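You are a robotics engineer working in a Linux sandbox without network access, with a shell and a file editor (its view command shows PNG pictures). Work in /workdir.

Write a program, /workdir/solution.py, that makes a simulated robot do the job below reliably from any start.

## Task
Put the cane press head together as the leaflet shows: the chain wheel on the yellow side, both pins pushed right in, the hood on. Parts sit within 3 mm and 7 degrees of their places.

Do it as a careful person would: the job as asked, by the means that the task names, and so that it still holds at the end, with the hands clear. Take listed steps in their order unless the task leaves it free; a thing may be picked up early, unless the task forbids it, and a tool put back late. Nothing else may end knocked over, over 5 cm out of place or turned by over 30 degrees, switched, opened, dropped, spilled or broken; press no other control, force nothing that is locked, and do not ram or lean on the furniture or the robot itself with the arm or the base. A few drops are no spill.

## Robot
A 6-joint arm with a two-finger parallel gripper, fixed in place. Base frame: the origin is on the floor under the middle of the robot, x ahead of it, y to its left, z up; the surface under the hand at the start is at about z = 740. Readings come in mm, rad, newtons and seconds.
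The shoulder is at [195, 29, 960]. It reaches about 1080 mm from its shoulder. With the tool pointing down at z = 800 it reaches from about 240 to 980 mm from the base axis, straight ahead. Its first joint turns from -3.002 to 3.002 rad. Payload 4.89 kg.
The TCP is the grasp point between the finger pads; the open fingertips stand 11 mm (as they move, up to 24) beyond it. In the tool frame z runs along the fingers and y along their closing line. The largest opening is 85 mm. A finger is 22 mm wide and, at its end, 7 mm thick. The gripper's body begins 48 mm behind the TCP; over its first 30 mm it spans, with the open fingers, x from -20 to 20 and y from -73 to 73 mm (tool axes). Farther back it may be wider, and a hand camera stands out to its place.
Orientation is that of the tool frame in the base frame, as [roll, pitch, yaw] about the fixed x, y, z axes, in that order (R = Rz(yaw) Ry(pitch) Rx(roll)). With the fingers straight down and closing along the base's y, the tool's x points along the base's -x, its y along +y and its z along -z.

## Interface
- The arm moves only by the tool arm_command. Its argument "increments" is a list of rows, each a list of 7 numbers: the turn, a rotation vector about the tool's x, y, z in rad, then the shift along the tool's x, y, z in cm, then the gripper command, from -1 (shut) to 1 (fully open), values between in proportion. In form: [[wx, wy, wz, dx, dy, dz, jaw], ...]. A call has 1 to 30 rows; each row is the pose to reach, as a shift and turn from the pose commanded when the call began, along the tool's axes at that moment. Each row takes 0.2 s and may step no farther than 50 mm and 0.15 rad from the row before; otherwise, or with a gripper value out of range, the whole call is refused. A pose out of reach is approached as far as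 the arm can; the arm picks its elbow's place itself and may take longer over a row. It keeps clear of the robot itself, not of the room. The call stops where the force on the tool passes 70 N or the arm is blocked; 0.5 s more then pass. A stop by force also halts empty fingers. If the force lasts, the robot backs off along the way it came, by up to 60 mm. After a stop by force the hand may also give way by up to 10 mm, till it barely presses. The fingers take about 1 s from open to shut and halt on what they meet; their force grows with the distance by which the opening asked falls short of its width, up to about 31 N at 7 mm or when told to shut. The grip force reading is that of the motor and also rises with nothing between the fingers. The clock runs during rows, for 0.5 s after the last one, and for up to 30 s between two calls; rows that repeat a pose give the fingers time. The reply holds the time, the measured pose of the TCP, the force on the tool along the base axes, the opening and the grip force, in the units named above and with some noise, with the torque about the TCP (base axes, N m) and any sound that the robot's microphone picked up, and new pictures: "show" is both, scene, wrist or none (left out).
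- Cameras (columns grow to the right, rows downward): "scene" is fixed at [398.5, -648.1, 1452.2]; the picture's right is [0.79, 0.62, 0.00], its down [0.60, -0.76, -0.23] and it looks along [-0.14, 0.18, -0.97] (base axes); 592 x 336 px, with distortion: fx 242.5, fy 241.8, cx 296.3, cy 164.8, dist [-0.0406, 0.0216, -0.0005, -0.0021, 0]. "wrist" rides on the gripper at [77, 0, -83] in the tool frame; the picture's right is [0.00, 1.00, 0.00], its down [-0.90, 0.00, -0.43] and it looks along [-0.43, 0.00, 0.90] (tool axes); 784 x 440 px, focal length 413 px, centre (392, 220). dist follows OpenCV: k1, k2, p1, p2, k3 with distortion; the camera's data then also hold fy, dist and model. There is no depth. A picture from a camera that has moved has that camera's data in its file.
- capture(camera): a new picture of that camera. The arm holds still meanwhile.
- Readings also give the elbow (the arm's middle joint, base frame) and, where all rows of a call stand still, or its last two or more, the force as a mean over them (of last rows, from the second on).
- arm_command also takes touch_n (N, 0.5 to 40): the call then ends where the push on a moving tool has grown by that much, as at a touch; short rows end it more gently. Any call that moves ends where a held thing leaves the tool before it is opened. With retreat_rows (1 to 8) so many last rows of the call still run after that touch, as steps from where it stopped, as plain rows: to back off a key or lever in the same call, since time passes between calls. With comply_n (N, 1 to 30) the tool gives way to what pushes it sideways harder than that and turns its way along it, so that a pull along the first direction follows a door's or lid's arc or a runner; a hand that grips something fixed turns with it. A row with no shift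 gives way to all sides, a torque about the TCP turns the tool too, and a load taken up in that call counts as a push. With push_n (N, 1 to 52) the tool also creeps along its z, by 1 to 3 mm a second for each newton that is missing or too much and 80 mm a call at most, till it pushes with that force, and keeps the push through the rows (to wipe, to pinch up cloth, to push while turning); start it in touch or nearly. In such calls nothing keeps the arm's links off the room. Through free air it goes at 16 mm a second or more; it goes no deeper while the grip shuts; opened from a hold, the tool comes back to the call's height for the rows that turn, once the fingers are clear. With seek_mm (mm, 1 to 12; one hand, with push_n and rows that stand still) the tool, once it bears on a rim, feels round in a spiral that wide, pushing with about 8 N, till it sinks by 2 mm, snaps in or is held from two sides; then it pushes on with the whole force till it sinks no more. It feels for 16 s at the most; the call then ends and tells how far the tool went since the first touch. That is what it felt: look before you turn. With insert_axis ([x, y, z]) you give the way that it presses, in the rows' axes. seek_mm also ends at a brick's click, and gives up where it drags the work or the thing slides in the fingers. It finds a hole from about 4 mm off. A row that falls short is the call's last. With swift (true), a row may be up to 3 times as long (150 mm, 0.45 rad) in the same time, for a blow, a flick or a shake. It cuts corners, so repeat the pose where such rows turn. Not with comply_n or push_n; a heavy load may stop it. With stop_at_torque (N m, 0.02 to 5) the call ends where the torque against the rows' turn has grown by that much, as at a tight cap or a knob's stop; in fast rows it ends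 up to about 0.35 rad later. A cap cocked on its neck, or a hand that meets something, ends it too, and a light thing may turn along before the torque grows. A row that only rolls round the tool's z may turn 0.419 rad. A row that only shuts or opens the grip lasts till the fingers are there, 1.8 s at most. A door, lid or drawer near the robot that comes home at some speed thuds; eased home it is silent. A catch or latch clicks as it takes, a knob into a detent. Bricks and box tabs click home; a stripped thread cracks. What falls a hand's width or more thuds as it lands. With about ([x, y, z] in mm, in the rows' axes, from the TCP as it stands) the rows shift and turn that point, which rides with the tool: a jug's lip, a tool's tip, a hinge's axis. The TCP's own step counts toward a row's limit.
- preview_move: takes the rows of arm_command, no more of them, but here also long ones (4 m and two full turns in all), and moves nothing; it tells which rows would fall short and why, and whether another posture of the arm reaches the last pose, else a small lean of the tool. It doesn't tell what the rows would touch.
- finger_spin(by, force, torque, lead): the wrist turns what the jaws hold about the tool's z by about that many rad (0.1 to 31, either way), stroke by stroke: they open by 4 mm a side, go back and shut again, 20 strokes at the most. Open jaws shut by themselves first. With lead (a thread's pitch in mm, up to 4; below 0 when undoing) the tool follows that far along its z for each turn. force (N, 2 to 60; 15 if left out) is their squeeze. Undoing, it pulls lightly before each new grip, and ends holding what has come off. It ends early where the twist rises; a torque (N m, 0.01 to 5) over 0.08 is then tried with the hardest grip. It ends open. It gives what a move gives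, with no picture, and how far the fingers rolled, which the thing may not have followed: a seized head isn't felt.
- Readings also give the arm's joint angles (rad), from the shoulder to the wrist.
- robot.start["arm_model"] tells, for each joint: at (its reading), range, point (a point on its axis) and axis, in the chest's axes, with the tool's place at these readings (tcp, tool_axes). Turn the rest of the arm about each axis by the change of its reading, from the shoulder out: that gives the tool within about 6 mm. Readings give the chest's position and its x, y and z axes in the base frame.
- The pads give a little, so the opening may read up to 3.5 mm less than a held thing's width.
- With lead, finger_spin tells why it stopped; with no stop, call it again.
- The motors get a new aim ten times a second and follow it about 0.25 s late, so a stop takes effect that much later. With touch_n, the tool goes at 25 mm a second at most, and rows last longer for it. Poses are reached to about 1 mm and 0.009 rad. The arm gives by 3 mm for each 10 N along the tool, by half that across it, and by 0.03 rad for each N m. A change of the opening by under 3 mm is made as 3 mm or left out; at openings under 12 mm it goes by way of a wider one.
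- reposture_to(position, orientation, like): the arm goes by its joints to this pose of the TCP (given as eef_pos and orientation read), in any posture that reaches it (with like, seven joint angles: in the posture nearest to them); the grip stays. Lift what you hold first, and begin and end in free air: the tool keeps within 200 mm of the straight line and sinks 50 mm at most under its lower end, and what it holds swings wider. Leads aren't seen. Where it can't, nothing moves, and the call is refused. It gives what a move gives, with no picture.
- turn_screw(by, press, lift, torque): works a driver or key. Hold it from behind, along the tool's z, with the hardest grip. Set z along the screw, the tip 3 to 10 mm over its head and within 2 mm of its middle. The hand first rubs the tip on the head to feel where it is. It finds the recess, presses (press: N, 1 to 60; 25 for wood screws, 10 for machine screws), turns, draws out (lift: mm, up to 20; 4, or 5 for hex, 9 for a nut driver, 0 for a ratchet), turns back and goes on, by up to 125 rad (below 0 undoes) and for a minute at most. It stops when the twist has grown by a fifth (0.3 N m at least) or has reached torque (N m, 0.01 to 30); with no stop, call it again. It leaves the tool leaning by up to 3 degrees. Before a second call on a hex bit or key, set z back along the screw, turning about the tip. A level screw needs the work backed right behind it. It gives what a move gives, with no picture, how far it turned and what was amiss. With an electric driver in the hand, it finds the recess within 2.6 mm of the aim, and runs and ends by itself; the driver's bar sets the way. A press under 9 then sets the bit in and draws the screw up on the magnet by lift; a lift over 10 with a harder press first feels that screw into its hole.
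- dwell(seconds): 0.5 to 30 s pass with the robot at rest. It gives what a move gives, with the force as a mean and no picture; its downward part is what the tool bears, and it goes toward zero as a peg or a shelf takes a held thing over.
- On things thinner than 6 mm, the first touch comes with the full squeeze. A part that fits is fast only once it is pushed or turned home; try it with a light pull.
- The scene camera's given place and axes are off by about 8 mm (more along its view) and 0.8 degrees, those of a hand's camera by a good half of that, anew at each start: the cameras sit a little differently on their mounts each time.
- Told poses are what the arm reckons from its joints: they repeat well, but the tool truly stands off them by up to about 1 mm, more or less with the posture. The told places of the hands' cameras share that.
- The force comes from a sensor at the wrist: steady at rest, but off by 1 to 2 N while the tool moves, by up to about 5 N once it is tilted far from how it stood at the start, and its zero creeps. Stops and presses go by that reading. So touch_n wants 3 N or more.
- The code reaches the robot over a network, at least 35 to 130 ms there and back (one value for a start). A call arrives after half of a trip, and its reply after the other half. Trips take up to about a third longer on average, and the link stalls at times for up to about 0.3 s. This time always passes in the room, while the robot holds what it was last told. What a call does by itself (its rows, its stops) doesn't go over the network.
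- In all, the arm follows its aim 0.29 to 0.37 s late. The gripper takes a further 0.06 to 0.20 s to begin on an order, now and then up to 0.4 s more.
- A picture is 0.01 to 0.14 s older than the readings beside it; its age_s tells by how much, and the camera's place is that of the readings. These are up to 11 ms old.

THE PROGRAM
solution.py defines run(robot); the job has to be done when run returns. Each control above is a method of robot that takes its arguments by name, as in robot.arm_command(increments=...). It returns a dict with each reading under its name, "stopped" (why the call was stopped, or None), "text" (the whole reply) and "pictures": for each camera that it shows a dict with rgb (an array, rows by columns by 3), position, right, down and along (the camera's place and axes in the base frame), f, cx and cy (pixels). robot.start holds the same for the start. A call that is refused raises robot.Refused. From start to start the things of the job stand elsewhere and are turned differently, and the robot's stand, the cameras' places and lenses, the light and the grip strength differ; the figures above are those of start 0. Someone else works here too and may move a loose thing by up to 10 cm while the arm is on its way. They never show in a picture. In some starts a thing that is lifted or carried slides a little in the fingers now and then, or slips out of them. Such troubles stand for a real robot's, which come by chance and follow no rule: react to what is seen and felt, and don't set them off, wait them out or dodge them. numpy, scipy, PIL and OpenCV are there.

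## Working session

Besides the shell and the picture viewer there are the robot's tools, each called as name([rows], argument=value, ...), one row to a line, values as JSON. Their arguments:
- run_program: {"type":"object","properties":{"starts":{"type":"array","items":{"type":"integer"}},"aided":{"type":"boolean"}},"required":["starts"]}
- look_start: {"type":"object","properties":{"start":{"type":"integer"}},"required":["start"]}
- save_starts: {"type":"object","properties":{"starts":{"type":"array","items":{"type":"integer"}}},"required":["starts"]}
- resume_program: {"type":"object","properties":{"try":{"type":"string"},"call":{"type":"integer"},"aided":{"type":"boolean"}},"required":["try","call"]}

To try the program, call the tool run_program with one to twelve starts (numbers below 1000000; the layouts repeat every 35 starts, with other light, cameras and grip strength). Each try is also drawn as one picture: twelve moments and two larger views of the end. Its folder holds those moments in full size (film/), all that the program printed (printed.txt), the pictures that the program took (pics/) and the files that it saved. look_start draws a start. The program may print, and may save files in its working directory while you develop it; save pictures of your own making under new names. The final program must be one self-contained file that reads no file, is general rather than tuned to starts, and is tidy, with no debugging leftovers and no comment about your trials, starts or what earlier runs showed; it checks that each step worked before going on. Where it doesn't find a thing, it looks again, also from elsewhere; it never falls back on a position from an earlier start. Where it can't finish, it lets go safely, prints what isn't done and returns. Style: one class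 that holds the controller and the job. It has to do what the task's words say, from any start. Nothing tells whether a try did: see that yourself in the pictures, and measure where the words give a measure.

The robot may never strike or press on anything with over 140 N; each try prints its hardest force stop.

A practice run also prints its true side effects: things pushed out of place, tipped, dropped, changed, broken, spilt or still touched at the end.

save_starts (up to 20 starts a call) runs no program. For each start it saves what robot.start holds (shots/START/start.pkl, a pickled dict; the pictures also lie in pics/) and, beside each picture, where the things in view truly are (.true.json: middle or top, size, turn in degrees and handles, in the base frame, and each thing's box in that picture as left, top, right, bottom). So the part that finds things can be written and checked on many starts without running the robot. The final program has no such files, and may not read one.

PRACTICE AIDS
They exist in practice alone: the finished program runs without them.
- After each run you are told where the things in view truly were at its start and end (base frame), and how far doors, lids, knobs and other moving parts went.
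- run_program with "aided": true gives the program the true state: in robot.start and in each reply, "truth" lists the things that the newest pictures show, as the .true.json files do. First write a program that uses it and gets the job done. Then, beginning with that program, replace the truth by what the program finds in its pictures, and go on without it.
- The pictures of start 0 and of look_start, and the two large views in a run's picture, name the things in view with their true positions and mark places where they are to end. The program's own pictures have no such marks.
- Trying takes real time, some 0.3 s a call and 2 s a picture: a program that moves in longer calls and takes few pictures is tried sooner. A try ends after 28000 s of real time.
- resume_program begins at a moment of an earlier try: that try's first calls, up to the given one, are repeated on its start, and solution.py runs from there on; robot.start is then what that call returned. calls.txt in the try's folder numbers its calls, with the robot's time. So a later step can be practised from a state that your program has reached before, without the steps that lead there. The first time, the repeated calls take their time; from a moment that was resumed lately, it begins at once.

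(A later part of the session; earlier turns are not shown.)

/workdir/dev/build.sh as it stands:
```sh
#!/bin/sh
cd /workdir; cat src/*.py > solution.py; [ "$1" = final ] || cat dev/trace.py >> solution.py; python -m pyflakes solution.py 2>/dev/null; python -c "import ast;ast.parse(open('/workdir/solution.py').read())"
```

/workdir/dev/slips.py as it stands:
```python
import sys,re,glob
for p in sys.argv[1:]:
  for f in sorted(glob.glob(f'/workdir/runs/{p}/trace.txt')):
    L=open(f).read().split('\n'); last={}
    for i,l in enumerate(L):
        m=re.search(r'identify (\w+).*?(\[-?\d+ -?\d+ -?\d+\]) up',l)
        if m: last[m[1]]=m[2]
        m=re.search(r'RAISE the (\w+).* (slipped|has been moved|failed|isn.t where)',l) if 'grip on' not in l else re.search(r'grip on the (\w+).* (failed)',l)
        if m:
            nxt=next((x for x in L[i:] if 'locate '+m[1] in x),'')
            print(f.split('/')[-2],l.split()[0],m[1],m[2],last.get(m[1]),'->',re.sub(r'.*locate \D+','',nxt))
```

```bash
cd /workdir && export OMP_NUM_THREADS=1 OPENBLAS_NUM_THREADS=1 && for r in 3 13 21 27; do echo == $r; grep -A45 "FORCED DROP hood" runs/024_start$r/trace.txt | grep -E "FORCED|hood" | head -7 | cut -c1-170; done; echo; python dev/slips.py '0[01]*' '02[0-2]*' | grep -E "hood" ; echo; grep -h -B1 "RAISE.*slipped" runs/01[0-69]*/trace.txt runs/02[0-2]*/trace.txt | grep -oE "row [0-9]+|the [a-z]+ (bearing )?slipped" | paste - - | sort | uniq -c | head -40
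```

```text
== 3
427 896s    FORCED DROP hood [90 -39 204] up[-0.00 0.00 1.00]
429 899s     RAISE the hood slipped out of the fingers
453 932s   locate hood 
453 932s  do hood cpu 113
453 932s   check hood 
453 932s     view_seat hood 
457 942s      fit hood sup 0.23 len 2366 err[116 723 895] tilt156 moved [0.3 -0.8 0.5 -2.7 -0.9 0.4]
== 13
428 905s    FORCED DROP hood [67 -29 204] up[-0.00 -0.01 1.00]
430 908s     RAISE the hood slipped out of the fingers
454 942s   locate hood 
454 942s  do hood cpu 128
454 942s   check hood 
454 942s     view_seat hood 
458 952s      fit hood sup 0.22 len 2301 err[57 627 851] tilt0 moved [0.4 -0.6 -0.6 -3.7 2.0 -0.8]
== 21
532 1067s    FORCED DROP hood [92 -69 204] up[0.00 -0.00 1.00]
534 1070s     RAISE the hood slipped out of the fingers
558 1101s   locate hood 
558 1101s  do hood cpu 143
558 1101s   check hood 
558 1101s     view_seat hood 
562 1115s      fit hood sup 0.27 len 2352 err[9 197 161] tilt180 moved [1.9 0.8 1.6 2.0 1.9 -0.5]
== 27
854 1637s    FORCED DROP hood [26 -11 204] up[-0.00 -0.01 1.00]
856 1639s     RAISE the hood slipped out of the fingers
880 1671s   locate hood 
880 1671s  do hood cpu 309
880 1671s   check hood 
880 1671s     view_seat hood 
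884 1683s      fit hood sup 0.20 len 2238 err[240 416 898] tilt0 moved [-1.6 -0.4 -0.0 4.0 -1.2 0.4]

016_start31 267 hood slipped [173 -181 28] -> 0.57 [173 -182 27] up[-0.00 -0.01 1.00]
016_start33 307 hood slipped [189 -180 27] -> 0.59 [187 -181 29] up[-0.00 -0.00 1.00]
019_start114 372 hood slipped [304 -157 28] -> 0.59 [216 -79 28] up[0.01 -0.00 1.00]
020_start117 279 hood slipped [207 -241 28] -> 0.57 [201 -251 26] up[0.04 -0.21 0.98]

      1 row 1	the pan slipped
      1 row 10	the cap bearing slipped
      1 row 2	the bronze bearing slipped
      1 row 2	the nylon bearing slipped
      1 row 22	the nylon bearing slipped
      1 row 3	the bronze bearing slipped
      1 row 3	the cap bearing slipped
      1 row 3	the nylon bearing slipped
      1 row 4	the bronze bearing slipped
      2 row 5	the bronze bearing slipped
      1 row 5	the cap bearing slipped
      1 row 5	the nylon bearing slipped
      1 the bronze bearing slipped	
      1 the bronze bearing slipped	row 1
      1 the bronze bearing slipped	the bronze bearing slipped
      2 the bronze bearing slipped	the cap bearing slipped
      1 the cap bearing slipped	row 1
      1 the cap bearing slipped	row 6
      1 the cap bearing slipped	the pan slipped
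      1 the hood slipped	row 2
      1 the hood slipped	row 3
      1 the hood slipped	the bronze bearing slipped
      1 the hood slipped	the pan slipped
      1 the nylon bearing slipped	row 8
      1 the nylon bearing slipped	the nylon bearing slipped
      1 the pan slipped	row 3
      1 the pan slipped	the nylon bearing slipped
```

```bash
cd /workdir && grep -B12 "askew" runs/024_start21/trace.txt | cut -c1-170; echo; grep -A200 "FORCED DROP pin" runs/024_start27/trace.txt | grep -E "FORCED|locate pin|identify pin|direct|rest|RAISE" | head -24 | cut -c1-170; grep -E "locate bronze" runs/024_start13/trace.txt | head -2
```

```text
30 56s   pick 
33 65s    fit pan sup 0.45 len 1774 err[-1 1 1] tilt0 moved [0.2 0.1 -0.0 -0.0 0.1 0.8]
35 69s    creep True left [-0.2 0.4 0.5] F [-0.2 -0.3 -0.1]
36 71s    fingers 0 -> 56.0 F [0.0 0.0 0.4]
38 75s   insert pan 
41 85s    track_frame 
41 85s     fit frame sup 0.69 len 2159 err[-0 1 2] tilt0 moved [0.1 0.3 0.1 0.0 -0.0 -0.0]
41 85s     measure_grip 
41 85s      fit pan sup 0.42 len 1594 err[-1 1 5] tilt6 moved [0.8 -0.9 -1.1 -0.1 0.5 -0.1]
41 85s      shake 0.64 -> 0.64 [0.0 0.0 0.0 0.0 0.0 0.0]
41 85s      shake 0.46 -> 0.46 [0.0 0.0 0.0 0.0 0.0 0.0]
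41 85s    in hand [-3.2 -0.4 3.1 0.0 5.4 -0.1] by origin [-1.1 -0.4 4.1] err[-1 1 2] tilt6
41 85s    RAISE the pan sits askew in the fingers

265 588s    FORCED DROP pin [-134 -60 135] up[-0.03 0.00 1.00]
267 591s     RAISE the pin slipped out of the fingers
291 624s   locate pin 0.41 [-218 -103 29] up[-0.00 0.05 1.00] | 0.36 [-133 -79 20] up[-0.12 -0.12 0.99]
299 647s    identify pin sup 0.52 len 792 match 0 merit 0.38 err[1 -0 -1] tilt90[-217 -103 29] up[-0.03 0.12 0.99]
301 650s    identify pin sup 0.53 len 1154 match 0 merit 0.41 err[1 0 -1] tilt90[-218 -102 29] up[-0.02 0.01 1.00]
301 650s   direct cost 2.3 lean 1/0 short 0 open 36 w 20
325 699s    identify pin sup 0.52 len 881 match 0 merit 0.37 err[1 0 1] tilt84[-133 -78 21] up[-0.10 0.28 0.96]
327 702s    identify pin sup 0.51 len 1239 match 0 merit 0.36 err[1 0 1] tilt84[-133 -78 21] up[-0.09 0.22 0.97]
329 705s    identify pin sup 0.51 len 1608 match 0 merit 0.40 err[2 0 1] tilt84[-133 -78 21] up[-0.09 -0.27 0.96]
329 705s   direct None
329 705s   rest None
329 705s   RAISE no pin is to be had
353 738s   locate pin 0.45 [-132 -79 22] up[-0.09 -0.05 1.00]
357 752s    identify pin sup 0.50 len 776 match 0 merit 0.33 err[0 0 -1] tilt84[-133 -78 20] up[-0.12 0.02 0.99]
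359 756s    identify pin sup 0.50 len 1123 match 0 merit 0.31 err[0 0 -1] tilt84[-133 -78 21] up[-0.13 0.21 0.97]
361 758s    identify pin sup 0.60 len 1492 match 0 merit 0.46 err[1 0 1] tilt84[-133 -78 21] up[-0.09 0.16 0.98]
361 758s   direct None
361 758s   rest None
361 758s   RAISE no pin is to be had
385 793s   locate pin 0.46 [-132 -78 20] up[-0.07 -0.19 0.98]
389 806s    identify pin sup 0.52 len 790 match 0 merit 0.34 err[1 0 -1] tilt84[-133 -78 20] up[-0.12 0.45 0.89]
391 809s    identify pin sup 0.53 len 1140 match 0 merit 0.33 err[0 0 -1] tilt84[-133 -78 20] up[-0.12 0.41 0.90]
393 812s    identify pin sup 0.49 len 1505 match 0 merit 0.34 err[-0 0 0] tilt84[-133 -78 21] up[-0.10 0.04 0.99]
393 812s   direct None
26 38s   locate bronze bearing 0.60 [-60 -119 10] up[0.00 -0.01 1.00]
93 187s   locate bronze bearing 0.45 [-276 -211 10] up[0.01 0.00 1.00]
```

View /workdir/runs/024_start21/film.png

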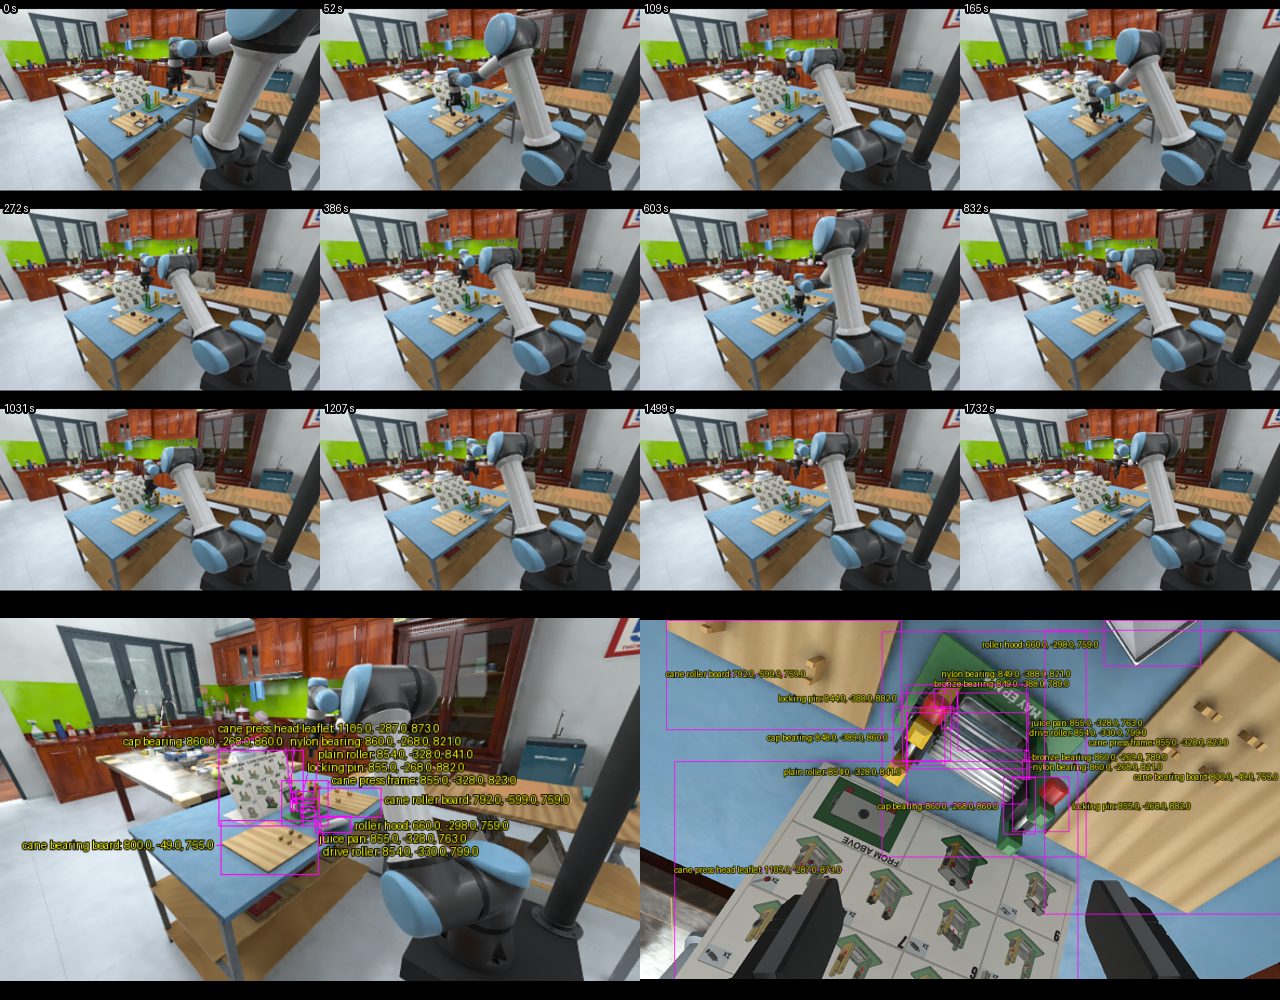

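```bash
cd /workdir && rm -rf runs/024_*/pics runs/020_*/pics; dev/build.sh; grep -c FORCE solution.py
```

```text
0
```

run_program(starts=[133,134,135,136,137,138,139,140,141,142,143,144], aided=true)

```text
start 133: the program ran to its end; ended at 723 s after 308 calls; force stops 0; side effects: none; picture: runs/025_start133/film.png
truly, at the start (base frame, mm): cane press frame middle [685.0, 359.0, 823.0], turned -49.0 degrees; bronze bearing middle [601.0, 472.0, 757.0], turned -147.0 degrees; bronze bearing middle [397.0, 706.0, 751.0], turned -19.0 degrees; nylon bearing middle [544.0, 646.0, 771.0], turned -149.0 degrees; nylon bearing middle [504.0, 354.0, 761.0], turned 12.0 degrees; cap bearing middle [540.0, 729.0, 753.0], turned 41.0 degrees; cap bearing middle [456.0, 681.0, 768.0], turned 53.0 degrees; juice pan middle [543.0, 544.0, 760.0], turned 41.0 degrees; locking pin middle [438.0, 460.0, 769.0], turned -45.0 degrees; locking pin middle [480.0, 418.0, 769.0], turned -45.0 degrees; drive roller middle [851.0, 155.0, 778.0], turned 45.0 degrees; plain roller middle [912.0, 219.0, 778.0], turned 45.0 degrees; roller hood middle [783.0, 53.0, 769.0], turned 26.0 degrees; cane roller board middle [841.0, 148.0, 759.0], turned -45.0 degrees
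truly, at the end (base frame, mm): cane press frame middle [685.0, 359.0, 823.0], turned -49.0 degrees; bronze bearing middle [646.0, 404.0, 789.0], turned -49.0 degrees; bronze bearing middle [725.0, 313.0, 789.0], turned -49.0 degrees; nylon bearing middle [646.0, 404.0, 821.0], turned -50.0 degrees; nylon bearing middle [724.0, 313.0, 821.0], turned 131.0 degrees; cap bearing middle [724.0, 313.0, 860.0], turned 131.0 degrees; cap bearing middle [646.0, 404.0, 860.0], turned 131.0 degrees; juice pan middle [686.0, 358.0, 763.0], turned -49.0 degrees; locking pin middle [642.0, 401.0, 882.0], turned -49.0 degrees; locking pin middle [721.0, 310.0, 882.0], turned -49.0 degrees; drive roller middle [687.0, 357.0, 799.0], turned 41.0 degrees; plain roller middle [685.0, 359.0, 841.0], turned -139.0 degrees; roller hood middle [685.0, 358.0, 917.0], turned 131.0 degrees; cane roller board middle [841.0, 148.0, 759.0], turned -45.0 degrees; cane press head leaflet middle [847.0, 588.0, 873.0], turned -46.0 degrees; cane bearing board middle [460.0, 530.0, 755.0], turned -45.0 degrees
The press head is assembled.
cpu 78 calls 308

start 134: the program ran to its end; ended at 613 s after 283 calls; force stops 0; side effects: none; picture: runs/025_start134/film.png
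truly, at the start (base frame, mm): cane press frame middle [642.0, 413.0, 823.0], turned -54.0 degrees; bronze bearing middle [297.0, 553.0, 761.0], turned 88.0 degrees; bronze bearing middle [525.0, 351.0, 751.0], turned 106.0 degrees; nylon bearing middle [406.0, 675.0, 771.0], turned -79.0 degrees; nylon bearing middle [430.0, 809.0, 761.0], turned -173.0 degrees; cap bearing middle [472.0, 386.0, 758.0], turned 84.0 degrees; cap bearing middle [461.0, 697.0, 768.0], turned -72.0 degrees; juice pan middle [307.0, 685.0, 755.0], turned 70.0 degrees; locking pin middle [438.0, 531.0, 769.0], turned -45.0 degrees; locking pin middle [480.0, 488.0, 769.0], turned -45.0 degrees; drive roller middle [851.0, 225.0, 778.0], turned 45.0 degrees; plain roller middle [912.0, 289.0, 778.0], turned 45.0 degrees; roller hood middle [706.0, 192.0, 769.0], turned 170.0 degrees; cane bearing board middle [460.0, 601.0, 755.0], turned -45.0 degrees
truly, at the end (base frame, mm): cane press frame middle [642.0, 413.0, 823.0], turned -54.0 degrees; bronze bearing middle [606.0, 462.0, 789.0], turned 126.0 degrees; bronze bearing middle [677.0, 364.0, 789.0], turned 126.0 degrees; nylon bearing middle [606.0, 461.0, 821.0], turned -54.0 degrees; nylon bearing middle [677.0, 364.0, 821.0], turned -54.0 degrees; cap bearing middle [677.0, 365.0, 860.0], turned -54.0 degrees; juice pan middle [641.0, 413.0, 763.0], turned -54.0 degrees; locking pin middle [602.0, 458.0, 882.0], turned -54.0 degrees; locking pin middle [673.0, 362.0, 882.0], turned -54.0 degrees; drive roller middle [643.0, 411.0, 799.0], turned 36.0 degrees; plain roller middle [642.0, 414.0, 841.0], turned -144.0 degrees; roller hood middle [641.0, 412.0, 917.0], turned 126.0 degrees; cane roller board middle [841.0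, 219.0, 759.0], turned -45.0 degrees; cane press head leaflet middle [849.0, 617.0, 873.0], turned -40.0 degrees; cane bearing board middle [459.0, 601.0, 755.0], turned -45.0 degrees
The press head is assembled.
cpu 60 calls 283

start 135: the program ran to its end; ended at 1303 s after 583 calls; force stops 0; side effects: none; picture: runs/025_start135/film.png
truly, at the start (base frame, mm): cane press frame middle [762.0, -310.0, 823.0], turned -94.0 degrees; bronze bearing middle [520.0, -160.0, 751.0], turned -102.0 degrees; bronze bearing middle [547.0, -217.0, 751.0], turned 125.0 degrees; nylon bearing middle [877.0, -24.0, 753.0], turned 124.0 degrees; nylon bearing middle [820.0, -71.0, 771.0], turned 83.0 degrees; cap bearing middle [706.0, 107.0, 757.0], turned -21.0 degrees; cap bearing middle [796.0, 105.0, 758.0], turned 176.0 degrees; juice pan middle [552.0, 68.0, 760.0], turned -54.0 degrees; locking pin middle [635.0, -84.0, 769.0], turned -90.0 degrees; locking pin middle [635.0, -144.0, 769.0], turned -90.0 degrees; drive roller middle [713.0, -573.0, 778.0], turned -2.0 degrees; plain roller middle [801.0, -573.0, 778.0], turned -2.0 degrees; roller hood middle [596.0, -639.0, 769.0], turned -75.0 degrees
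truly, at the end (base frame, mm): cane press frame middle [762.0, -310.0, 823.0], turned -94.0 degrees; bronze bearing middle [520.0, -160.0, 751.0], turned -102.0 degrees; bronze bearing middle [547.0, -217.0, 751.0], turned 125.0 degrees; nylon bearing middle [877.0, -24.0, 753.0], turned 124.0 degrees; nylon bearing middle [820.0, -71.0, 771.0], turned 83.0 degrees; cap bearing middle [706.0, 107.0, 757.0], turned -21.0 degrees; cap bearing middle [796.0, 105.0, 758.0], turned 176.0 degrees; juice pan middle [765.0, -312.0, 766.0], turned 86.0 degrees; locking pin middle [635.0, -84.0, 769.0], turned -90.0 degrees; locking pin middle [635.0, -144.0, 769.0], turned -90.0 degrees; drive roller middle [713.0, -573.0, 778.0], turned -2.0 degrees; plain roller middle [801.0, -573.0, 778.0], turned -2.0 degrees; roller hood middle [596.0, -639.0, 769.0], turned -75.0 degrees; cane roller board middle [702.0, -570.0, 759.0], turned -92.0 degrees; cane bearing board middle [700.0, -50.0, 755.0], turned -90.0 degrees; cane press head leaflet middle [1018.0, -328.0, 873.0], turned -96.0 degrees
Setback: the pan is stuck out of reach.
Setback: no pan is to be had.
Setback: the pan is stuck out of reach.
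Setback: no pan is to be had.
Setback: the pan is stuck out of reach.
Setback: the pan is stuck out of reach.
Setback: the pan is stuck out of reach.
Setback: the pan is stuck out of reach.
Setback: the pan is stuck out of reach.
Setback: no pan is to be had.
Setback: the pan is stuck out of reach.
Setback: the pan is stuck out of reach.
Setback: the pan is stuck out of reach.
Setback: the pan is stuck out of reach.
Setback: the pan is stuck out of reach.
Setback: the pan is stuck out of reach.
Setback: the pan is stuck out of reach.
Setback: the pan is stuck out of reach.
Setback: the pan is stuck out of reach.
Setback: the pan is stuck out of reach.
Not done: pan, bronze bearing, bronze bearing, drive roller, nylon bearing, nylon bearing, plain roller, cap bearing, cap bearing, pin, pin, hood.
cpu 449 calls 583

start 136: the program ran to its end; ended at 624 s after 281 calls; force stops 0; side effects: none; picture: runs/025_start136/film.png
truly, at the start (base frame, mm): cane press frame middle [517.0, -628.0, 823.0], turned -130.0 degrees; bronze bearing middle [710.0, -527.0, 761.0], turned 108.0 degrees; bronze bearing middle [624.0, -536.0, 761.0], turned -126.0 degrees; nylon bearing middle [445.0, -443.0, 761.0], turned -104.0 degrees; nylon bearing middle [569.0, -284.0, 771.0], turned -149.0 degrees; cap bearing middle [800.0, -490.0, 758.0], turned 126.0 degrees; cap bearing middle [826.0, -340.0, 758.0], turned -3.0 degrees; juice pan middle [696.0, -205.0, 759.0], turned -22.0 degrees; locking pin middle [598.0, -355.0, 769.0], turned -141.0 degrees; locking pin middle [552.0, -393.0, 769.0], turned -141.0 degrees; drive roller middle [271.0, -795.0, 778.0], turned -41.0 degrees; plain roller middle [339.0, -851.0, 778.0], turned -41.0 degrees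; roller hood middle [267.0, -643.0, 769.0], turned -138.0 degrees
truly, at the end (base frame, mm): cane press frame middle [517.0, -628.0, 823.0], turned -130.0 degrees; bronze bearing middle [556.0, -582.0, 789.0], turned 50.0 degrees; bronze bearing middle [478.0, -674.0, 789.0], turned -131.0 degrees; nylon bearing middle [478.0, -674.0, 821.0], turned -130.0 degrees; nylon bearing middle [556.0, -582.0, 821.0], turned -130.0 degrees; cap bearing middle [478.0, -673.0, 860.0], turned 50.0 degrees; cap bearing middle [556.0, -582.0, 860.0], turned -130.0 degrees; juice pan middle [517.0, -628.0, 763.0], turned 49.0 degrees; locking pin middle [552.0, -579.0, 882.0], turned -130.0 degrees; locking pin middle [474.0, -671.0, 882.0], turned -130.0 degrees; drive roller middle [515.0, -630.0, 799.0], turned -40.0 degrees; plain roller middle [517.0, -628.0, 841.0], turned 140.0 degrees; roller hood middle [516.0, -627.0, 917.0], turned -131.0 degrees; cane press head leaflet middle [683.0, -806.0, 873.0], turned -138.0 degrees; cane roller board middle [263.0, -784.0, 759.0], turned -131.0 degrees; cane bearing board middle [666.0, -384.0, 755.0], turned -141.0 degrees
The press head is assembled.
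cpu 66 calls 281

start 137: the program ran to its end; ended at 618 s after 280 calls; force stops 0; side effects: none; picture: runs/025_start137/film.png
truly, at the start (base frame, mm): cane press frame middle [846.0, -202.0, 823.0], turned -95.0 degrees; bronze bearing middle [686.0, -211.0, 751.0], turned -98.0 degrees; bronze bearing middle [730.0, -158.0, 751.0], turned -138.0 degrees; nylon bearing middle [910.0, 212.0, 761.0], turned 125.0 degrees; nylon bearing middle [984.0, -277.0, 761.0], turned -133.0 degrees; cap bearing middle [942.0, 120.0, 768.0], turned -151.0 degrees; cap bearing middle [909.0, 0.0, 768.0], turned 14.0 degrees; juice pan middle [717.0, 152.0, 760.0], turned -149.0 degrees; locking pin middle [775.0, 41.0, 769.0], turned -97.0 degrees; locking pin middle [768.0, -18.0, 769.0], turned -97.0 degrees; drive roller middle [836.0, -484.0, 778.0], turned -2.0 degrees; plain roller middle [924.0, -485.0, 778.0], turned -2.0 degrees; roller hood middle [740.0, -537.0, 769.0], turned -83.0 degrees
truly, at the end (base frame, mm): cane press frame middle [846.0, -202.0, 823.0], turned -95.0 degrees; bronze bearing middle [841.0, -262.0, 789.0], turned -95.0 degrees; bronze bearing middle [851.0, -142.0, 789.0], turned -94.0 degrees; nylon bearing middle [841.0, -262.0, 821.0], turned 86.0 degrees; nylon bearing middle [851.0, -142.0, 821.0], turned -95.0 degrees; cap bearing middle [841.0, -262.0, 860.0], turned -95.0 degrees; cap bearing middle [850.0, -142.0, 860.0], turned 85.0 degrees; juice pan middle [845.0, -203.0, 763.0], turned -95.0 degrees; locking pin middle [846.0, -142.0, 882.0], turned -95.0 degrees; locking pin middle [836.0, -262.0, 882.0], turned -95.0 degrees; drive roller middle [846.0, -204.0, 799.0], turned 175.0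 degrees; plain roller middle [846.0, -203.0, 841.0], turned -5.0 degrees; roller hood middle [846.0, -203.0, 917.0], turned -95.0 degrees; cane roller board middle [824.0, -481.0, 759.0], turned -92.0 degrees; cane bearing board middle [844.0, 67.0, 755.0], turned -97.0 degrees
The press head is assembled.
cpu 66 calls 280

start 138: the program ran to its end; ended at 800 s after 363 calls; force stops 0; side effects: none; picture: runs/025_start138/film.png
truly, at the start (base frame, mm): cane press frame middle [794.0, -361.0, 823.0], turned -85.0 degrees; bronze bearing middle [676.0, -363.0, 751.0], turned 48.0 degrees; bronze bearing middle [830.0, -6.0, 761.0], turned 113.0 degrees; nylon bearing middle [675.0, 61.0, 761.0], turned -91.0 degrees; nylon bearing middle [778.0, -178.0, 771.0], turned 90.0 degrees; cap bearing middle [583.0, -45.0, 758.0], turned -95.0 degrees; cap bearing middle [903.0, 56.0, 758.0], turned 155.0 degrees; juice pan middle [685.0, -41.0, 760.0], turned -90.0 degrees; locking pin middle [690.0, -141.0, 769.0], turned -90.0 degrees; locking pin middle [690.0, -201.0, 769.0], turned -90.0 degrees; drive roller middle [756.0, -647.0, 778.0], turned 1.0 degrees; plain roller middle [844.0, -642.0, 778.0], turned 1.0 degrees; roller hood middle [630.0, -562.0, 769.0], turned 38.0 degrees
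truly, at the end (base frame, mm): cane press frame middle [794.0, -361.0, 823.0], turned -85.0 degrees; bronze bearing middle [789.0, -300.0, 789.0], turned 95.0 degrees; bronze bearing middle [799.0, -421.0, 789.0], turned 94.0 degrees; nylon bearing middle [798.0, -420.0, 821.0], turned -85.0 degrees; nylon bearing middle [789.0, -301.0, 821.0], turned 95.0 degrees; cap bearing middle [799.0, -421.0, 860.0], turned -85.0 degrees; cap bearing middle [789.0, -301.0, 860.0], turned 95.0 degrees; juice pan middle [793.0, -360.0, 763.0], turned 95.0 degrees; locking pin middle [784.0, -301.0, 882.0], turned -85.0 degrees; locking pin middle [794.0, -421.0, 882.0], turned -85.0 degrees; drive roller middle [794.0, -362.0, 799.0], turned -175.0 degrees; plain roller middle [794.0, -361.0, 841.0], turned 5.0 degrees; roller hood middle [793.0, -362.0, 917.0], turned 95.0 degrees; cane press head leaflet middle [1024.0, -353.0, 873.0], turned -88.0 degrees; cane bearing board middle [755.0, -106.0, 755.0], turned -90.0 degrees; cane roller board middle [744.0, -644.0, 759.0], turned -89.0 degrees
Setback: the pan has been moved.
Setback: the pan slipped out of the fingers.
The press head is assembled.
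cpu 109 calls 363

start 139: the program ran to its end; ended at 744 s after 340 calls; force stops 0; side effects: none; picture: runs/025_start139/film.png
truly, at the start (base frame, mm): cane press frame middle [556.0, -504.0, 823.0], turned -121.0 degrees; bronze bearing middle [842.0, -238.0, 761.0], turned -1.0 degrees; bronze bearing middle [922.0, -233.0, 756.0], turned 179.0 degrees; nylon bearing middle [570.0, -324.0, 753.0], turned 148.0 degrees; nylon bearing middle [743.0, -492.0, 757.0], turned 158.0 degrees; cap bearing middle [870.0, -191.0, 758.0], turned 38.0 degrees; cap bearing middle [913.0, -356.0, 763.0], turned -132.0 degrees; juice pan middle [730.0, -149.0, 760.0], turned -24.0 degrees; locking pin middle [684.0, -267.0, 769.0], turned -132.0 degrees; locking pin middle [645.0, -312.0, 769.0], turned -132.0 degrees; drive roller middle [357.0, -707.0, 778.0], turned -46.0 degrees; plain roller middle [421.0, -769.0, 778.0], turned -46.0 degrees; roller hood middle [239.0, -635.0, 769.0], turned 77.0 degrees; cane bearing board middle [756.0, -284.0, 755.0], turned -132.0 degrees
truly, at the end (base frame, mm): cane press frame middle [556.0, -504.0, 823.0], turned -121.0 degrees; bronze bearing middle [524.0, -556.0, 789.0], turned -122.0 degrees; bronze bearing middle [587.0, -453.0, 789.0], turned -122.0 degrees; nylon bearing middle [587.0, -452.0, 821.0], turned -121.0 degrees; nylon bearing middle [524.0, -555.0, 821.0], turned 59.0 degrees; cap bearing middle [587.0, -452.0, 860.0], turned 59.0 degrees; cap bearing middle [524.0, -555.0, 860.0], turned -121.0 degrees; juice pan middle [557.0, -504.0, 763.0], turned 59.0 degrees; locking pin middle [582.0, -450.0, 882.0], turned -121.0 degrees; locking pin middle [520.0, -553.0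, 882.0], turned -121.0 degrees; drive roller middle [554.0, -506.0, 799.0], turned -31.0 degrees; plain roller middle [556.0, -504.0, 841.0], turned 149.0 degrees; roller hood middle [555.0, -504.0, 917.0], turned 59.0 degrees; cane roller board middle [351.0, -697.0, 759.0], turned -136.0 degrees; cane press head leaflet middle [769.0, -719.0, 873.0], turned -144.0 degrees
The press head is assembled.
cpu 75 calls 340

start 140: the program ran to its end; ended at 732 s after 332 calls; force stops 0; side effects: none; picture: runs/025_start140/film.png
truly, at the start (base frame, mm): cane press frame middle [388.0, -555.0, 823.0], turned -130.0 degrees; bronze bearing middle [217.0, -450.0, 751.0], turned -66.0 degrees; bronze bearing middle [499.0, -437.0, 761.0], turned -90.0 degrees; nylon bearing middle [583.0, -411.0, 771.0], turned 103.0 degrees; nylon bearing middle [305.0, -316.0, 761.0], turned -17.0 degrees; cap bearing middle [723.0, -261.0, 758.0], turned -161.0 degrees; cap bearing middle [643.0, -295.0, 768.0], turned 96.0 degrees; juice pan middle [511.0, -174.0, 760.0], turned -88.0 degrees; locking pin middle [460.0, -296.0, 769.0], turned -135.0 degrees; locking pin middle [418.0, -339.0, 769.0], turned -135.0 degrees; drive roller middle [142.0, -727.0, 778.0], turned -42.0 degrees; plain roller middle [208.0, -785.0, 778.0], turned -42.0 degrees; roller hood middle [114.0, -582.0, 769.0], turned 31.0 degrees; cane bearing board middle [530.0, -318.0, 755.0], turned -135.0 degrees; cane press head leaflet middle [537.0, -755.0, 873.0], turned -132.0 degrees; cane roller board middle [135.0, -718.0, 759.0], turned -132.0 degrees
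truly, at the end (base frame, mm): cane press frame middle [388.0, -555.0, 823.0], turned -130.0 degrees; bronze bearing middle [350.0, -601.0, 789.0], turned -130.0 degrees; bronze bearing middle [426.0, -508.0, 789.0], turned -130.0 degrees; nylon bearing middle [426.0, -509.0, 821.0], turned 50.0 degrees; nylon bearing middle [349.0, -601.0, 821.0], turned -130.0 degrees; cap bearing middle [349.0, -600.0, 860.0], turned -130.0 degrees; cap bearing middle [426.0, -509.0, 860.0], turned 50.0 degrees; juice pan middle [386.0, -555.0, 763.0], turned 50.0 degrees; locking pin middle [423.0, -505.0, 882.0], turned -130.0 degrees; locking pin middle [346.0, -597.0, 882.0], turned -130.0 degrees; drive roller middle [387.0, -556.0, 799.0], turned -40.0 degrees; plain roller middle [388.0, -555.0, 841.0], turned 140.0 degrees; roller hood middle [388.0, -554.0, 917.0], turned 50.0 degrees; cane press head leaflet middle [537.0, -755.0, 873.0], turned -132.0 degrees; cane roller board middle [135.0, -717.0, 759.0], turned -133.0 degrees; cane bearing board middle [531.0, -318.0, 755.0], turned -135.0 degrees
Setback: the cap bearing slipped out of the fingers.
The press head is assembled.
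cpu 89 calls 332

start 141: the program ran to its end; ended at 920 s after 429 calls; force stops 0; side effects: none; picture: runs/025_start141/film.png
truly, at the start (base frame, mm): cane press frame middle [770.0, -213.0, 823.0], turned -93.0 degrees; bronze bearing middle [690.0, 67.0, 761.0], turned 92.0 degrees; bronze bearing middle [594.0, -60.0, 761.0], turned -83.0 degrees; nylon bearing middle [876.0, -74.0, 761.0], turned 36.0 degrees; nylon bearing middle [949.0, 158.0, 761.0], turned -57.0 degrees; cap bearing middle [710.0, 162.0, 768.0], turned -97.0 degrees; cap bearing middle [840.0, 182.0, 768.0], turned -153.0 degrees; juice pan middle [601.0, 132.0, 760.0], turned -159.0 degrees; locking pin middle [670.0, 23.0, 769.0], turned -84.0 degrees; locking pin middle [676.0, -36.0, 769.0], turned -84.0 degrees; drive roller middle [761.0, -493.0, 778.0], turned 0.0 degrees; plain roller middle [849.0, -490.0, 778.0], turned 0.0 degrees; roller hood middle [619.0, -378.0, 766.0], turned 73.0 degrees; cane bearing board middle [732.0, 64.0, 755.0], turned -84.0 degrees
truly, at the end (base frame, mm): cane press frame middle [770.0, -213.0, 823.0], turned -93.0 degrees; bronze bearing middle [767.0, -273.0, 789.0], turned 86.0 degrees; bronze bearing middle [773.0, -153.0, 789.0], turned -92.0 degrees; nylon bearing middle [767.0, -273.0, 821.0], turned 87.0 degrees; nylon bearing middle [773.0, -153.0, 821.0], turned -93.0 degrees; cap bearing middle [773.0, -153.0, 860.0], turned -93.0 degrees; cap bearing middle [766.0, -273.0, 860.0], turned -93.0 degrees; juice pan middle [769.0, -213.0, 763.0], turned -93.0 degrees; locking pin middle [768.0, -152.0, 882.0], turned -93.0 degrees; locking pin middle [762.0, -272.0, 882.0], turned -93.0 degrees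; drive roller middle [770.0, -215.0, 799.0], turned -3.0 degrees; plain roller middle [769.0, -213.0, 841.0], turned -3.0 degrees; roller hood middle [770.0, -213.0, 917.0], turned 87.0 degrees; cane press head leaflet middle [1042.0, -199.0, 873.0], turned -95.0 degrees; cane roller board middle [749.0, -490.0, 759.0], turned -90.0 degrees; cane bearing board middle [732.0, 64.0, 755.0], turned -84.0 degrees
Setback: the nylon bearing slipped out of the fingers.
Setback: the nylon bearing slipped out of the fingers.
Setback: the hood slipped out of the fingers.
The press head is assembled.
cpu 129 calls 429

start 142: the program ran to its end; ended at 624 s after 281 calls; force stops 0; side effects: none; picture: runs/025_start142/film.png
truly, at the start (base frame, mm): cane press frame middle [714.0, -135.0, 823.0], turned -85.0 degrees; bronze bearing middle [891.0, 254.0, 751.0], turned 114.0 degrees; bronze bearing middle [773.0, 336.0, 757.0], turned -144.0 degrees; nylon bearing middle [820.0, 244.0, 771.0], turned 0.0 degrees; nylon bearing middle [777.0, 167.0, 771.0], turned 155.0 degrees; cap bearing middle [748.0, 82.0, 768.0], turned -19.0 degrees; cap bearing middle [625.0, 241.0, 768.0], turned 102.0 degrees; juice pan middle [552.0, 254.0, 760.0], turned 107.0 degrees; locking pin middle [613.0, 148.0, 769.0], turned -86.0 degrees; locking pin middle [617.0, 88.0, 769.0], turned -86.0 degrees; drive roller middle [708.0, -399.0, 778.0], turned -1.0 degrees; plain roller middle [796.0, -398.0, 778.0], turned -1.0 degrees; roller hood middle [580.0, -461.0, 769.0], turned 110.0 degrees; cane bearing board middle [676.0, 187.0, 755.0], turned -86.0 degrees
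truly, at the end (base frame, mm): cane press frame middle [714.0, -135.0, 823.0], turned -85.0 degrees; bronze bearing middle [709.0, -74.0, 789.0], turned 95.0 degrees; bronze bearing middle [719.0, -195.0, 789.0], turned -85.0 degrees; nylon bearing middle [719.0, -194.0, 821.0], turned 95.0 degrees; nylon bearing middle [708.0, -74.0, 821.0], turned 95.0 degrees; cap bearing middle [708.0, -74.0, 860.0], turned -85.0 degrees; cap bearing middle [719.0, -195.0, 860.0], turned 95.0 degrees; juice pan middle [714.0, -134.0, 763.0], turned 95.0 degrees; locking pin middle [704.0, -76.0, 882.0], turned -85.0 degrees; locking pin middle [714.0, -195.0, 882.0], turned -85.0 degrees; drive roller middle [714.0, -138.0, 799.0], turned 5.0 degrees; plain roller middle [714.0, -135.0, 841.0], turned -175.0 degrees; roller hood middle [713.0, -135.0, 917.0], turned 95.0 degrees; cane roller board middle [695.0, -396.0, 759.0], turned -91.0 degrees; cane press head leaflet middle [986.0, -152.0, 873.0], turned -89.0 degrees
The press head is assembled.
cpu 79 calls 281

start 143: the program ran to its end; ended at 702 s after 309 calls; force stops 0; side effects: none; picture: runs/025_start143/film.png
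truly, at the start (base frame, mm): cane press frame middle [830.0, -370.0, 823.0], turned -90.0 degrees; bronze bearing middle [927.0, -329.0, 751.0], turned 13.0 degrees; bronze bearing middle [706.0, -372.0, 751.0], turned -106.0 degrees; nylon bearing middle [886.0, -247.0, 758.0], turned -87.0 degrees; nylon bearing middle [711.0, -303.0, 761.0], turned 145.0 degrees; cap bearing middle [889.0, -25.0, 768.0], turned -98.0 degrees; cap bearing middle [752.0, -63.0, 768.0], turned -174.0 degrees; juice pan middle [755.0, 62.0, 755.0], turned 11.0 degrees; locking pin middle [732.0, -137.0, 769.0], turned -87.0 degrees; locking pin middle [735.0, -197.0, 769.0], turned -87.0 degrees; drive roller middle [804.0, -676.0, 778.0], turned -1.0 degrees; plain roller middle [892.0, -674.0, 778.0], turned -1.0 degrees; roller hood middle [673.0, -596.0, 769.0], turned -60.0 degrees; cane bearing board middle [795.0, -99.0, 755.0], turned -87.0 degrees
truly, at the end (base frame, mm): cane press frame middle [830.0, -370.0, 823.0], turned -90.0 degrees; bronze bearing middle [830.0, -310.0, 789.0], turned 90.0 degrees; bronze bearing middle [830.0, -431.0, 789.0], turned -90.0 degrees; nylon bearing middle [830.0, -310.0, 821.0], turned -90.0 degrees; nylon bearing middle [831.0, -430.0, 821.0], turned 90.0 degrees; cap bearing middle [830.0, -430.0, 860.0], turned -90.0 degrees; cap bearing middle [830.0, -310.0, 860.0], turned -90.0 degrees; juice pan middle [831.0, -370.0, 763.0], turned 90.0 degrees; locking pin middle [825.0, -430.0, 882.0], turned -90.0 degrees; locking pin middle [825.0, -310.0, 882.0], turned -90.0 degrees; drive roller middle [830.0, -373.0, 799.0], turned -180.0 degrees; plain roller middle [830.0, -371.0, 841.0], turned 180.0 degrees; roller hood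 middle [829.0, -370.0, 917.0], turned -90.0 degrees; cane press head leaflet middle [1114.0, -398.0, 873.0], turned -103.0 degrees; cane bearing board middle [795.0, -99.0, 755.0], turned -87.0 degrees; cane roller board middle [793.0, -673.0, 759.0], turned -91.0 degrees
The press head is assembled.
cpu 82 calls 309

start 144: the program ran to its end; ended at 723 s after 332 calls; force stops 0; side effects: none; picture: runs/025_start144/film.png
truly, at the start (base frame, mm): cane press frame middle [743.0, 211.0, 823.0], turned -56.0 degrees; bronze bearing middle [439.0, 255.0, 758.0], turned 171.0 degrees; bronze bearing middle [528.0, 154.0, 751.0], turned 85.0 degrees; nylon bearing middle [584.0, 532.0, 771.0], turned -82.0 degrees; nylon bearing middle [453.0, 531.0, 753.0], turned -155.0 degrees; cap bearing middle [391.0, 496.0, 758.0], turned -154.0 degrees; cap bearing middle [384.0, 334.0, 768.0], turned 145.0 degrees; juice pan middle [472.0, 396.0, 760.0], turned -137.0 degrees; locking pin middle [509.0, 319.0, 769.0], turned -45.0 degrees; locking pin middle [551.0, 276.0, 769.0], turned -45.0 degrees; drive roller middle [930.0, 3.0, 778.0], turned 44.0 degrees; plain roller middle [992.0, 66.0, 778.0], turned 44.0 degrees; roller hood middle [796.0, -69.0, 769.0], turned 144.0 degrees; cane bearing board middle [530.0, 389.0, 755.0], turned -45.0 degrees
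truly, at the end (base frame, mm): cane press frame middle [743.0, 211.0, 823.0], turned -56.0 degrees; bronze bearing middle [777.0, 160.0, 789.0], turned 125.0 degrees; bronze bearing middle [709.0, 260.0, 789.0], turned 124.0 degrees; nylon bearing middle [777.0, 162.0, 821.0], turned -55.0 degrees; nylon bearing middle [709.0, 260.0, 821.0], turned 125.0 degrees; cap bearing middle [709.0, 260.0, 860.0], turned -56.0 degrees; cap bearing middle [777.0, 161.0, 860.0], turned 124.0 degrees; juice pan middle [742.0, 210.0, 763.0], turned 124.0 degrees; locking pin middle [705.0, 258.0, 882.0], turned -56.0 degrees; locking pin middle [773.0, 159.0, 882.0], turned -56.0 degrees; drive roller middle [744.0, 208.0, 799.0], turned 34.0 degrees; plain roller middle [742.0, 211.0, 841.0], turned 35.0 degrees; roller hood middle [742.0, 211.0, 917.0], turned 124.0 degrees; cane press head leaflet middle [931.0, 433.0, 873.0], turned -57.0 degrees; cane bearing board middle [530.0, 390.0, 755.0], turned -45.0 degrees; cane roller board middle [919.0, -3.0, 759.0], turned -46.0 degrees
Setback: the nylon bearing slipped out of the fingers.
The press head is assembled.
cpu 94 calls 332
```

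```bash
cd /workdir && export OMP_NUM_THREADS=1 OPENBLAS_NUM_THREADS=1 && python dev/sum.py '025*' | cut -c1-900; grep -A62 "do pan" runs/025_start135/trace.txt | head -90 | grep -v -E "leaflet|locate (board|hood|drive|plain|pin|nylon|cap|bronze)" | cut -c1-170
```

```text
025_start136 true off [0.4 0.3 0.3 0.8 0.3 0.3 0.5 0.7 0.3 1.  0.8 1.4]
   280 hood c: seat [-0.7 0.3 -1.7 0.2 -0.6 -0.0]
025_start134 true off [1.1 0.7 0.8 0.6 0.7 0.8 1.1 0.6 0.6 1.  1.1 1.4]
   282 hood c: seat [0.3 -0.8 -1.9 -0.8 0.7 0.2]
025_start142 true off [1.1 0.3 1.2 0.9 0.8 1.5 0.5 0.3 1.5 0.9 0.9 1. ]
   39 pan cp: hand [-2.6, -1.0, 2.4] tilt 1 err[1 -1 -2] tilt1
025_start137 true off [1.5 0.2 0.2 0.6 0.2 0.2 1.1 0.2 1.  1.  0.8 1. ]
   61 bronze: hand [-1.2, -1.2, 2.4] tilt 1 err[2 1 -1] tilt1 | 182 cap be: hand [0.2, -1.5, 2.8] tilt 0 err[2 -0 -1] tilt1
025_start143 true off [1.1 1.  0.  0.9 1.  0.  1.1 0.  0.  0.8 0.8 1. ]
   73 bronze: rest cost 1.6 lean 7/7[-44 | 148 nylon : rest cost 4.4 lean 37/45[- | 183 plain : direct cost 7.5 lean 43/19 short 0 open 49 | 183 plain : rest None
025_start133 true off [1.5 1.  0.5 0.8 0.7 0.5 0.5 0.7 0.5 1.  0.8 1. ]
   71 bronze: direct cost 5.3 lean 6/25 short 59 open 41 | 161 plain : hand [2.3, 0.2, -0.2] tilt -0 err[1 1 1] tilt90 | 173 cap be: rest cost 1.1 lean 0/0[-46 | 187 cap be: rest cost 2.7 lean 30/60[-
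025_start140 true off [2.  0.6 1.2 1.  0.4 0.6 0.5 1.  0.6 1.2 1.2 1. ]
   39 pan cp: hand [-1.2, 0.2, 2.2] tilt 3 err[-1 -0 0] tilt3 | 204 cap be: cap bearing slipped | 285 pin cp: hand [-0.9, -0.2, 1.3] tilt 3 err[1 1 -3] tilt88 | 292 pin cp: RETRY | 299 pin cp: RETRY
025_start144 true off [1.5 1.5 0.6 1.3 0.5 0.6 1.1 0.5 0.6 0.9 0.9 1. ]
   38 pan cp: hand [-0.3, 0.9, 2.9] tilt 3 err[-2 1 1] tilt3 | 60 bronze: hand [-0.2, 0.9, 3.0] tilt -0 err[-1 -0 -1] tilt0 | 81 bronze: hand [-1.4, 0.8, 2.8] tilt 2 err[-1 0 -1] tilt3 | 135 nylon : rest cost 2.6 lean 30/60[- | 156 nylon : nylon bearing slipped | 331 hood c: seat [0.9 1.1 -0.7 0.8 -0.1 0.1]
025_start139 true off [1.1 1.2 0.3 1.  1.  0.7 0.5 1.  0.7 1.1 1.1 1. ]
   60 bronze: hand [-2.3, -0.1, 1.6] tilt 1 err[-0 2 0] tilt0 | 72 bronze: rest cost 1.5 lean 4/29[-3 | 128 nylon : rest cost 2.8 lean 44/44[4 | 163 nylon : rest cost 2.1 lean 0/0[440 | 178 nylon : rest cost 3.1 lean 37/52[4
025_start138 true off [1.5 0.2 1.2 1.4 1.2 0.3 0.5 0.2 0.3 0.8 1.1 1.4]
   32 pan cp: pan has been moved | 67 pan cp: pan slipped | 113 pan cp: seat [-1.6 -0.9 0.2 -0.1 0.1 -0.0] | 113 pan cp: reseat | 137 bronze: hand [-1.0, -0.2, 2.6] tilt 0 err[-1 1 -2] tilt1 | 182 drive : RETRY | 182 drive : hand [-2.4, 0.5, 2.7] tilt -0 err[-0 -1 2] tilt89 | 190 drive : seat [-1.8 -0.1 0.1 0.1 0.5 0.7] | 244 plain : hand [0.4, 0.5, 2.8] tilt 1 err[-0 -1 0] tilt91 | 362 hood c: seat [-1.4 1.5 -0.8 0.8 -0.1 0.1]
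025_start141 true off [1.1 0.2 0.2 0.6 0.2 0.2 1.1 0.8 0.2 1.1 1.2 0. ]
   52 bronze: direct cost 9.3 lean 30/30 short 59 open 4 | 52 bronze: rest cost 1.2 lean 0/0[-26 | 155 nylon : nylon bearing slipped | 183 nylon : rest cost 3.2 lean 32/0[-2 | 198 nylon : rest cost 2.8 lean 37/52[- | 205 nylon : nylon bearing slipped | 233 nylon : rest cost 2.5 lean 37/52[- | 284 plain : seat [0.2 -1.5 -0.1 -0.4 1.1 -0.6] | 316 cap be: hand [-1.1, -0.5, 5.6] tilt -0 err[1 1 -1] tilt0 | 383 hood c: hood slipped
025_start135 true off [4.9 nan nan nan nan nan nan nan nan nan nan nan]
   39 pan cp: hand [-1.3, 2.2, 2.7] tilt -2 err[-2 -3 -4] tilt2 | 48 pan cp: seat [1.1 2.8 3.1 5.2 0.6 0.4] | 48 pan cp: reseat | 48 pan cp: pan is stuck out of reach | 76 pan cp: id None | 78 pan cp: rest None | 78 pan cp: no pan is to be had | 106 pan cp: seat [1.3 2.7 2.7 5.1 0.4 0.2] | 106 pan cp: reseat | 106 pan cp: pan is stuck out of reach | 134 pan cp: rest None | 134 pan cp: no pan is to be had | 162 pan cp: seat [1.1 2.7 3.4 5.4 0.7 0.4] | 162 pan cp: reseat | 162 pan cp: pan is stuck out of reach | 190 pan cp: seat [1.2 2.8 2.9 5.2 0.5 0.3] | 190 pan cp: reseat | 190 pan cp: pan is stuck out of reach | 218 pan cp: seat [1.1 2.8 3.2 5.0 0.7 0.4] | 218 pan cp: reseat | 218 pan cp: pan is stuck out of reach | 246 pan cp: seat [1.2 2.7 3.1 5.3 0.6 0.4] | 246 pan cp: reseat | 246 pan cp: pan is stuck out of reach | 274 pan cp: seat [1.3 2.9 2.6 5.4 1.0 0.5] | 274 pan cp: reseat | 
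26 42s  do pan cpu 25
26 42s   inspect 
30 67s    identify pan sup 0.57 len 2532 match 0 merit 0.55 err[-1 -0 -1] tilt0[-363 -235 19] up[0.03 -0.03 1.00]
30 67s    shake 0.57 -> 0.57 [0.0 0.0 0.0 0.0 0.0 0.0]
30 67s   direct cost 1.4 lean 2/0 short 0 open 72 w 56
30 67s   pick 
32 73s    fit pan sup 0.41 len 1767 err[-0 -0 -1] tilt0 moved [-0.4 -0.1 0.0 -0.0 0.0 -0.8]
34 77s    creep True left [-0.1 -0.2 -0.1] F [-0.1 -0.1 -0.0]
35 79s    fingers 0 -> 56.0 F [0.2 -0.3 0.5]
37 84s   insert pan 
39 90s    track_frame 
39 90s     fit frame sup 0.62 len 2165 err[0 -1 0] tilt0 moved [0.3 -0.1 -0.0 0.0 0.0 -0.1]
39 90s     measure_grip 
39 90s      fit pan sup 0.49 len 1500 err[-1 -1 -2] tilt2 moved [-0.3 0.1 -0.8 0.1 0.5 -0.0]
39 90s      shake 0.49 -> 0.49 [0.0 0.0 0.0 0.0 0.0 0.0]
39 90s      shake 0.48 -> 0.51 [-0.1 -2.0 -0.3 0.0 0.2 0.0]
39 90s    in hand [-0.8 2.2 3.0 0.0 -1.6 -0.2] by origin [-1.3 2.2 2.7] err[-2 -3 -4] tilt2
42 103s    creep True left [0.1 0.4 4.6] F [-2.2 -1.3 7.4]
42 103s    let go F [-2.2 -1.3 7.4] at [0.1 0.7 23.6]
43 105s     fingers 65 -> 65.2 F [-0.1 -0.1 0.2]
44 108s   check pan 
44 108s     view_seat pan 
48 118s      track_frame 
48 118s       fit frame sup 0.60 len 6765 err[-0 -1 0] tilt0 moved [-0.3 -0.3 0.2 0.0 0.0 0.1]
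48 118s      fit pan sup 0.41 len 1418 err[-1 -4 -0] tilt5 moved [1.2 -0.3 2.6 1.7 0.5 0.2]
48 118s      shake 0.41 -> 0.67 [-0.0 3.2 0.5 3.4 0.1 0.2]
48 118s    seat [1.1 2.8 3.1 5.2 0.6 0.4]
48 118s    reseat pan 
48 118s     RAISE the pan is stuck out of reach
48 118s  back_off 
48 118s  survey cpu 29
48 118s   find_frame 
56 133s    calibrate 
56 133s     fit frame sup 0.66 len 12349 err[-0 -1 0] tilt0 moved [0.1 0.3 -0.4 0.0 0.0 0.0]
72 154s   calibrate 
72 154s    fit frame sup 0.64 len 22121 err[-0 -1 0] tilt0 moved [0.0 0.0 -0.0 0.0 0.0 -0.0]
72 154s   locate pan 0.40 [1 14 26] up[-0.01 -0.04 1.00]
72 154s  do pan cpu 46
72 154s   inspect 
76 177s    identify None
78 181s    identify pan sup 0.69 len 542 match 0 merit 0.48 err[2 -0 -2] tilt5[4 4 24] up[0.06 -0.16 0.99]
78 181s    shake 0.69 -> 0.69 [0.0 0.0 0.0 0.0 0.0 0.0]
78 181s   direct None
78 181s   rest None
78 181s   RAISE no pan is to be had
78 181s  back_off 
78 181s  survey cpu 49
78 181s   find_frame 
86 195s    calibrate 
86 195s     fit frame sup 0.66 len 11222 err[-0 -1 0] tilt0 moved [-0.2 -0.1 0.0 0.0 0.0 -0.1]
102 216s   calibrate 
102 216s    fit frame sup 0.62 len 21503 err[-0 -1 -0] tilt0 moved [0.0 0.1 -0.1 0.0 0.0 0.1]
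102 216s   locate pan 
102 216s  do pan cpu 75
102 216s   check pan 
102 216s     view_seat pan 
106 247s      track_frame 
106 247s       fit frame sup 0.58 len 6734 err[-0 -0 -0] tilt0 moved [-0.1 0.1 -0.2 0.0 -0.0 0.0]
106 247s      fit pan sup 0.40 len 1422 err[-1 -4 -1] tilt5 moved [1.4 -0.5 2.3 1.7 0.4 -0.0]
106 247s      shake 0.40 -> 0.68 [-0.1 3.2 0.3 3.4 0.0 0.3]
106 247s    seat [1.3 2.7 2.7 5.1 0.4 0.2]
106 247s    reseat pan 
106 247s     RAISE the pan is stuck out of reach
106 247s  back_off 
106 247s  survey cpu 76
106 247s   find_frame 
114 262s    calibrate 
114 262s     fit frame sup 0.67 len 12177 err[-0 -1 0] tilt0 moved [0.0 -0.3 0.3 0.0 0.0 -0.2]
```

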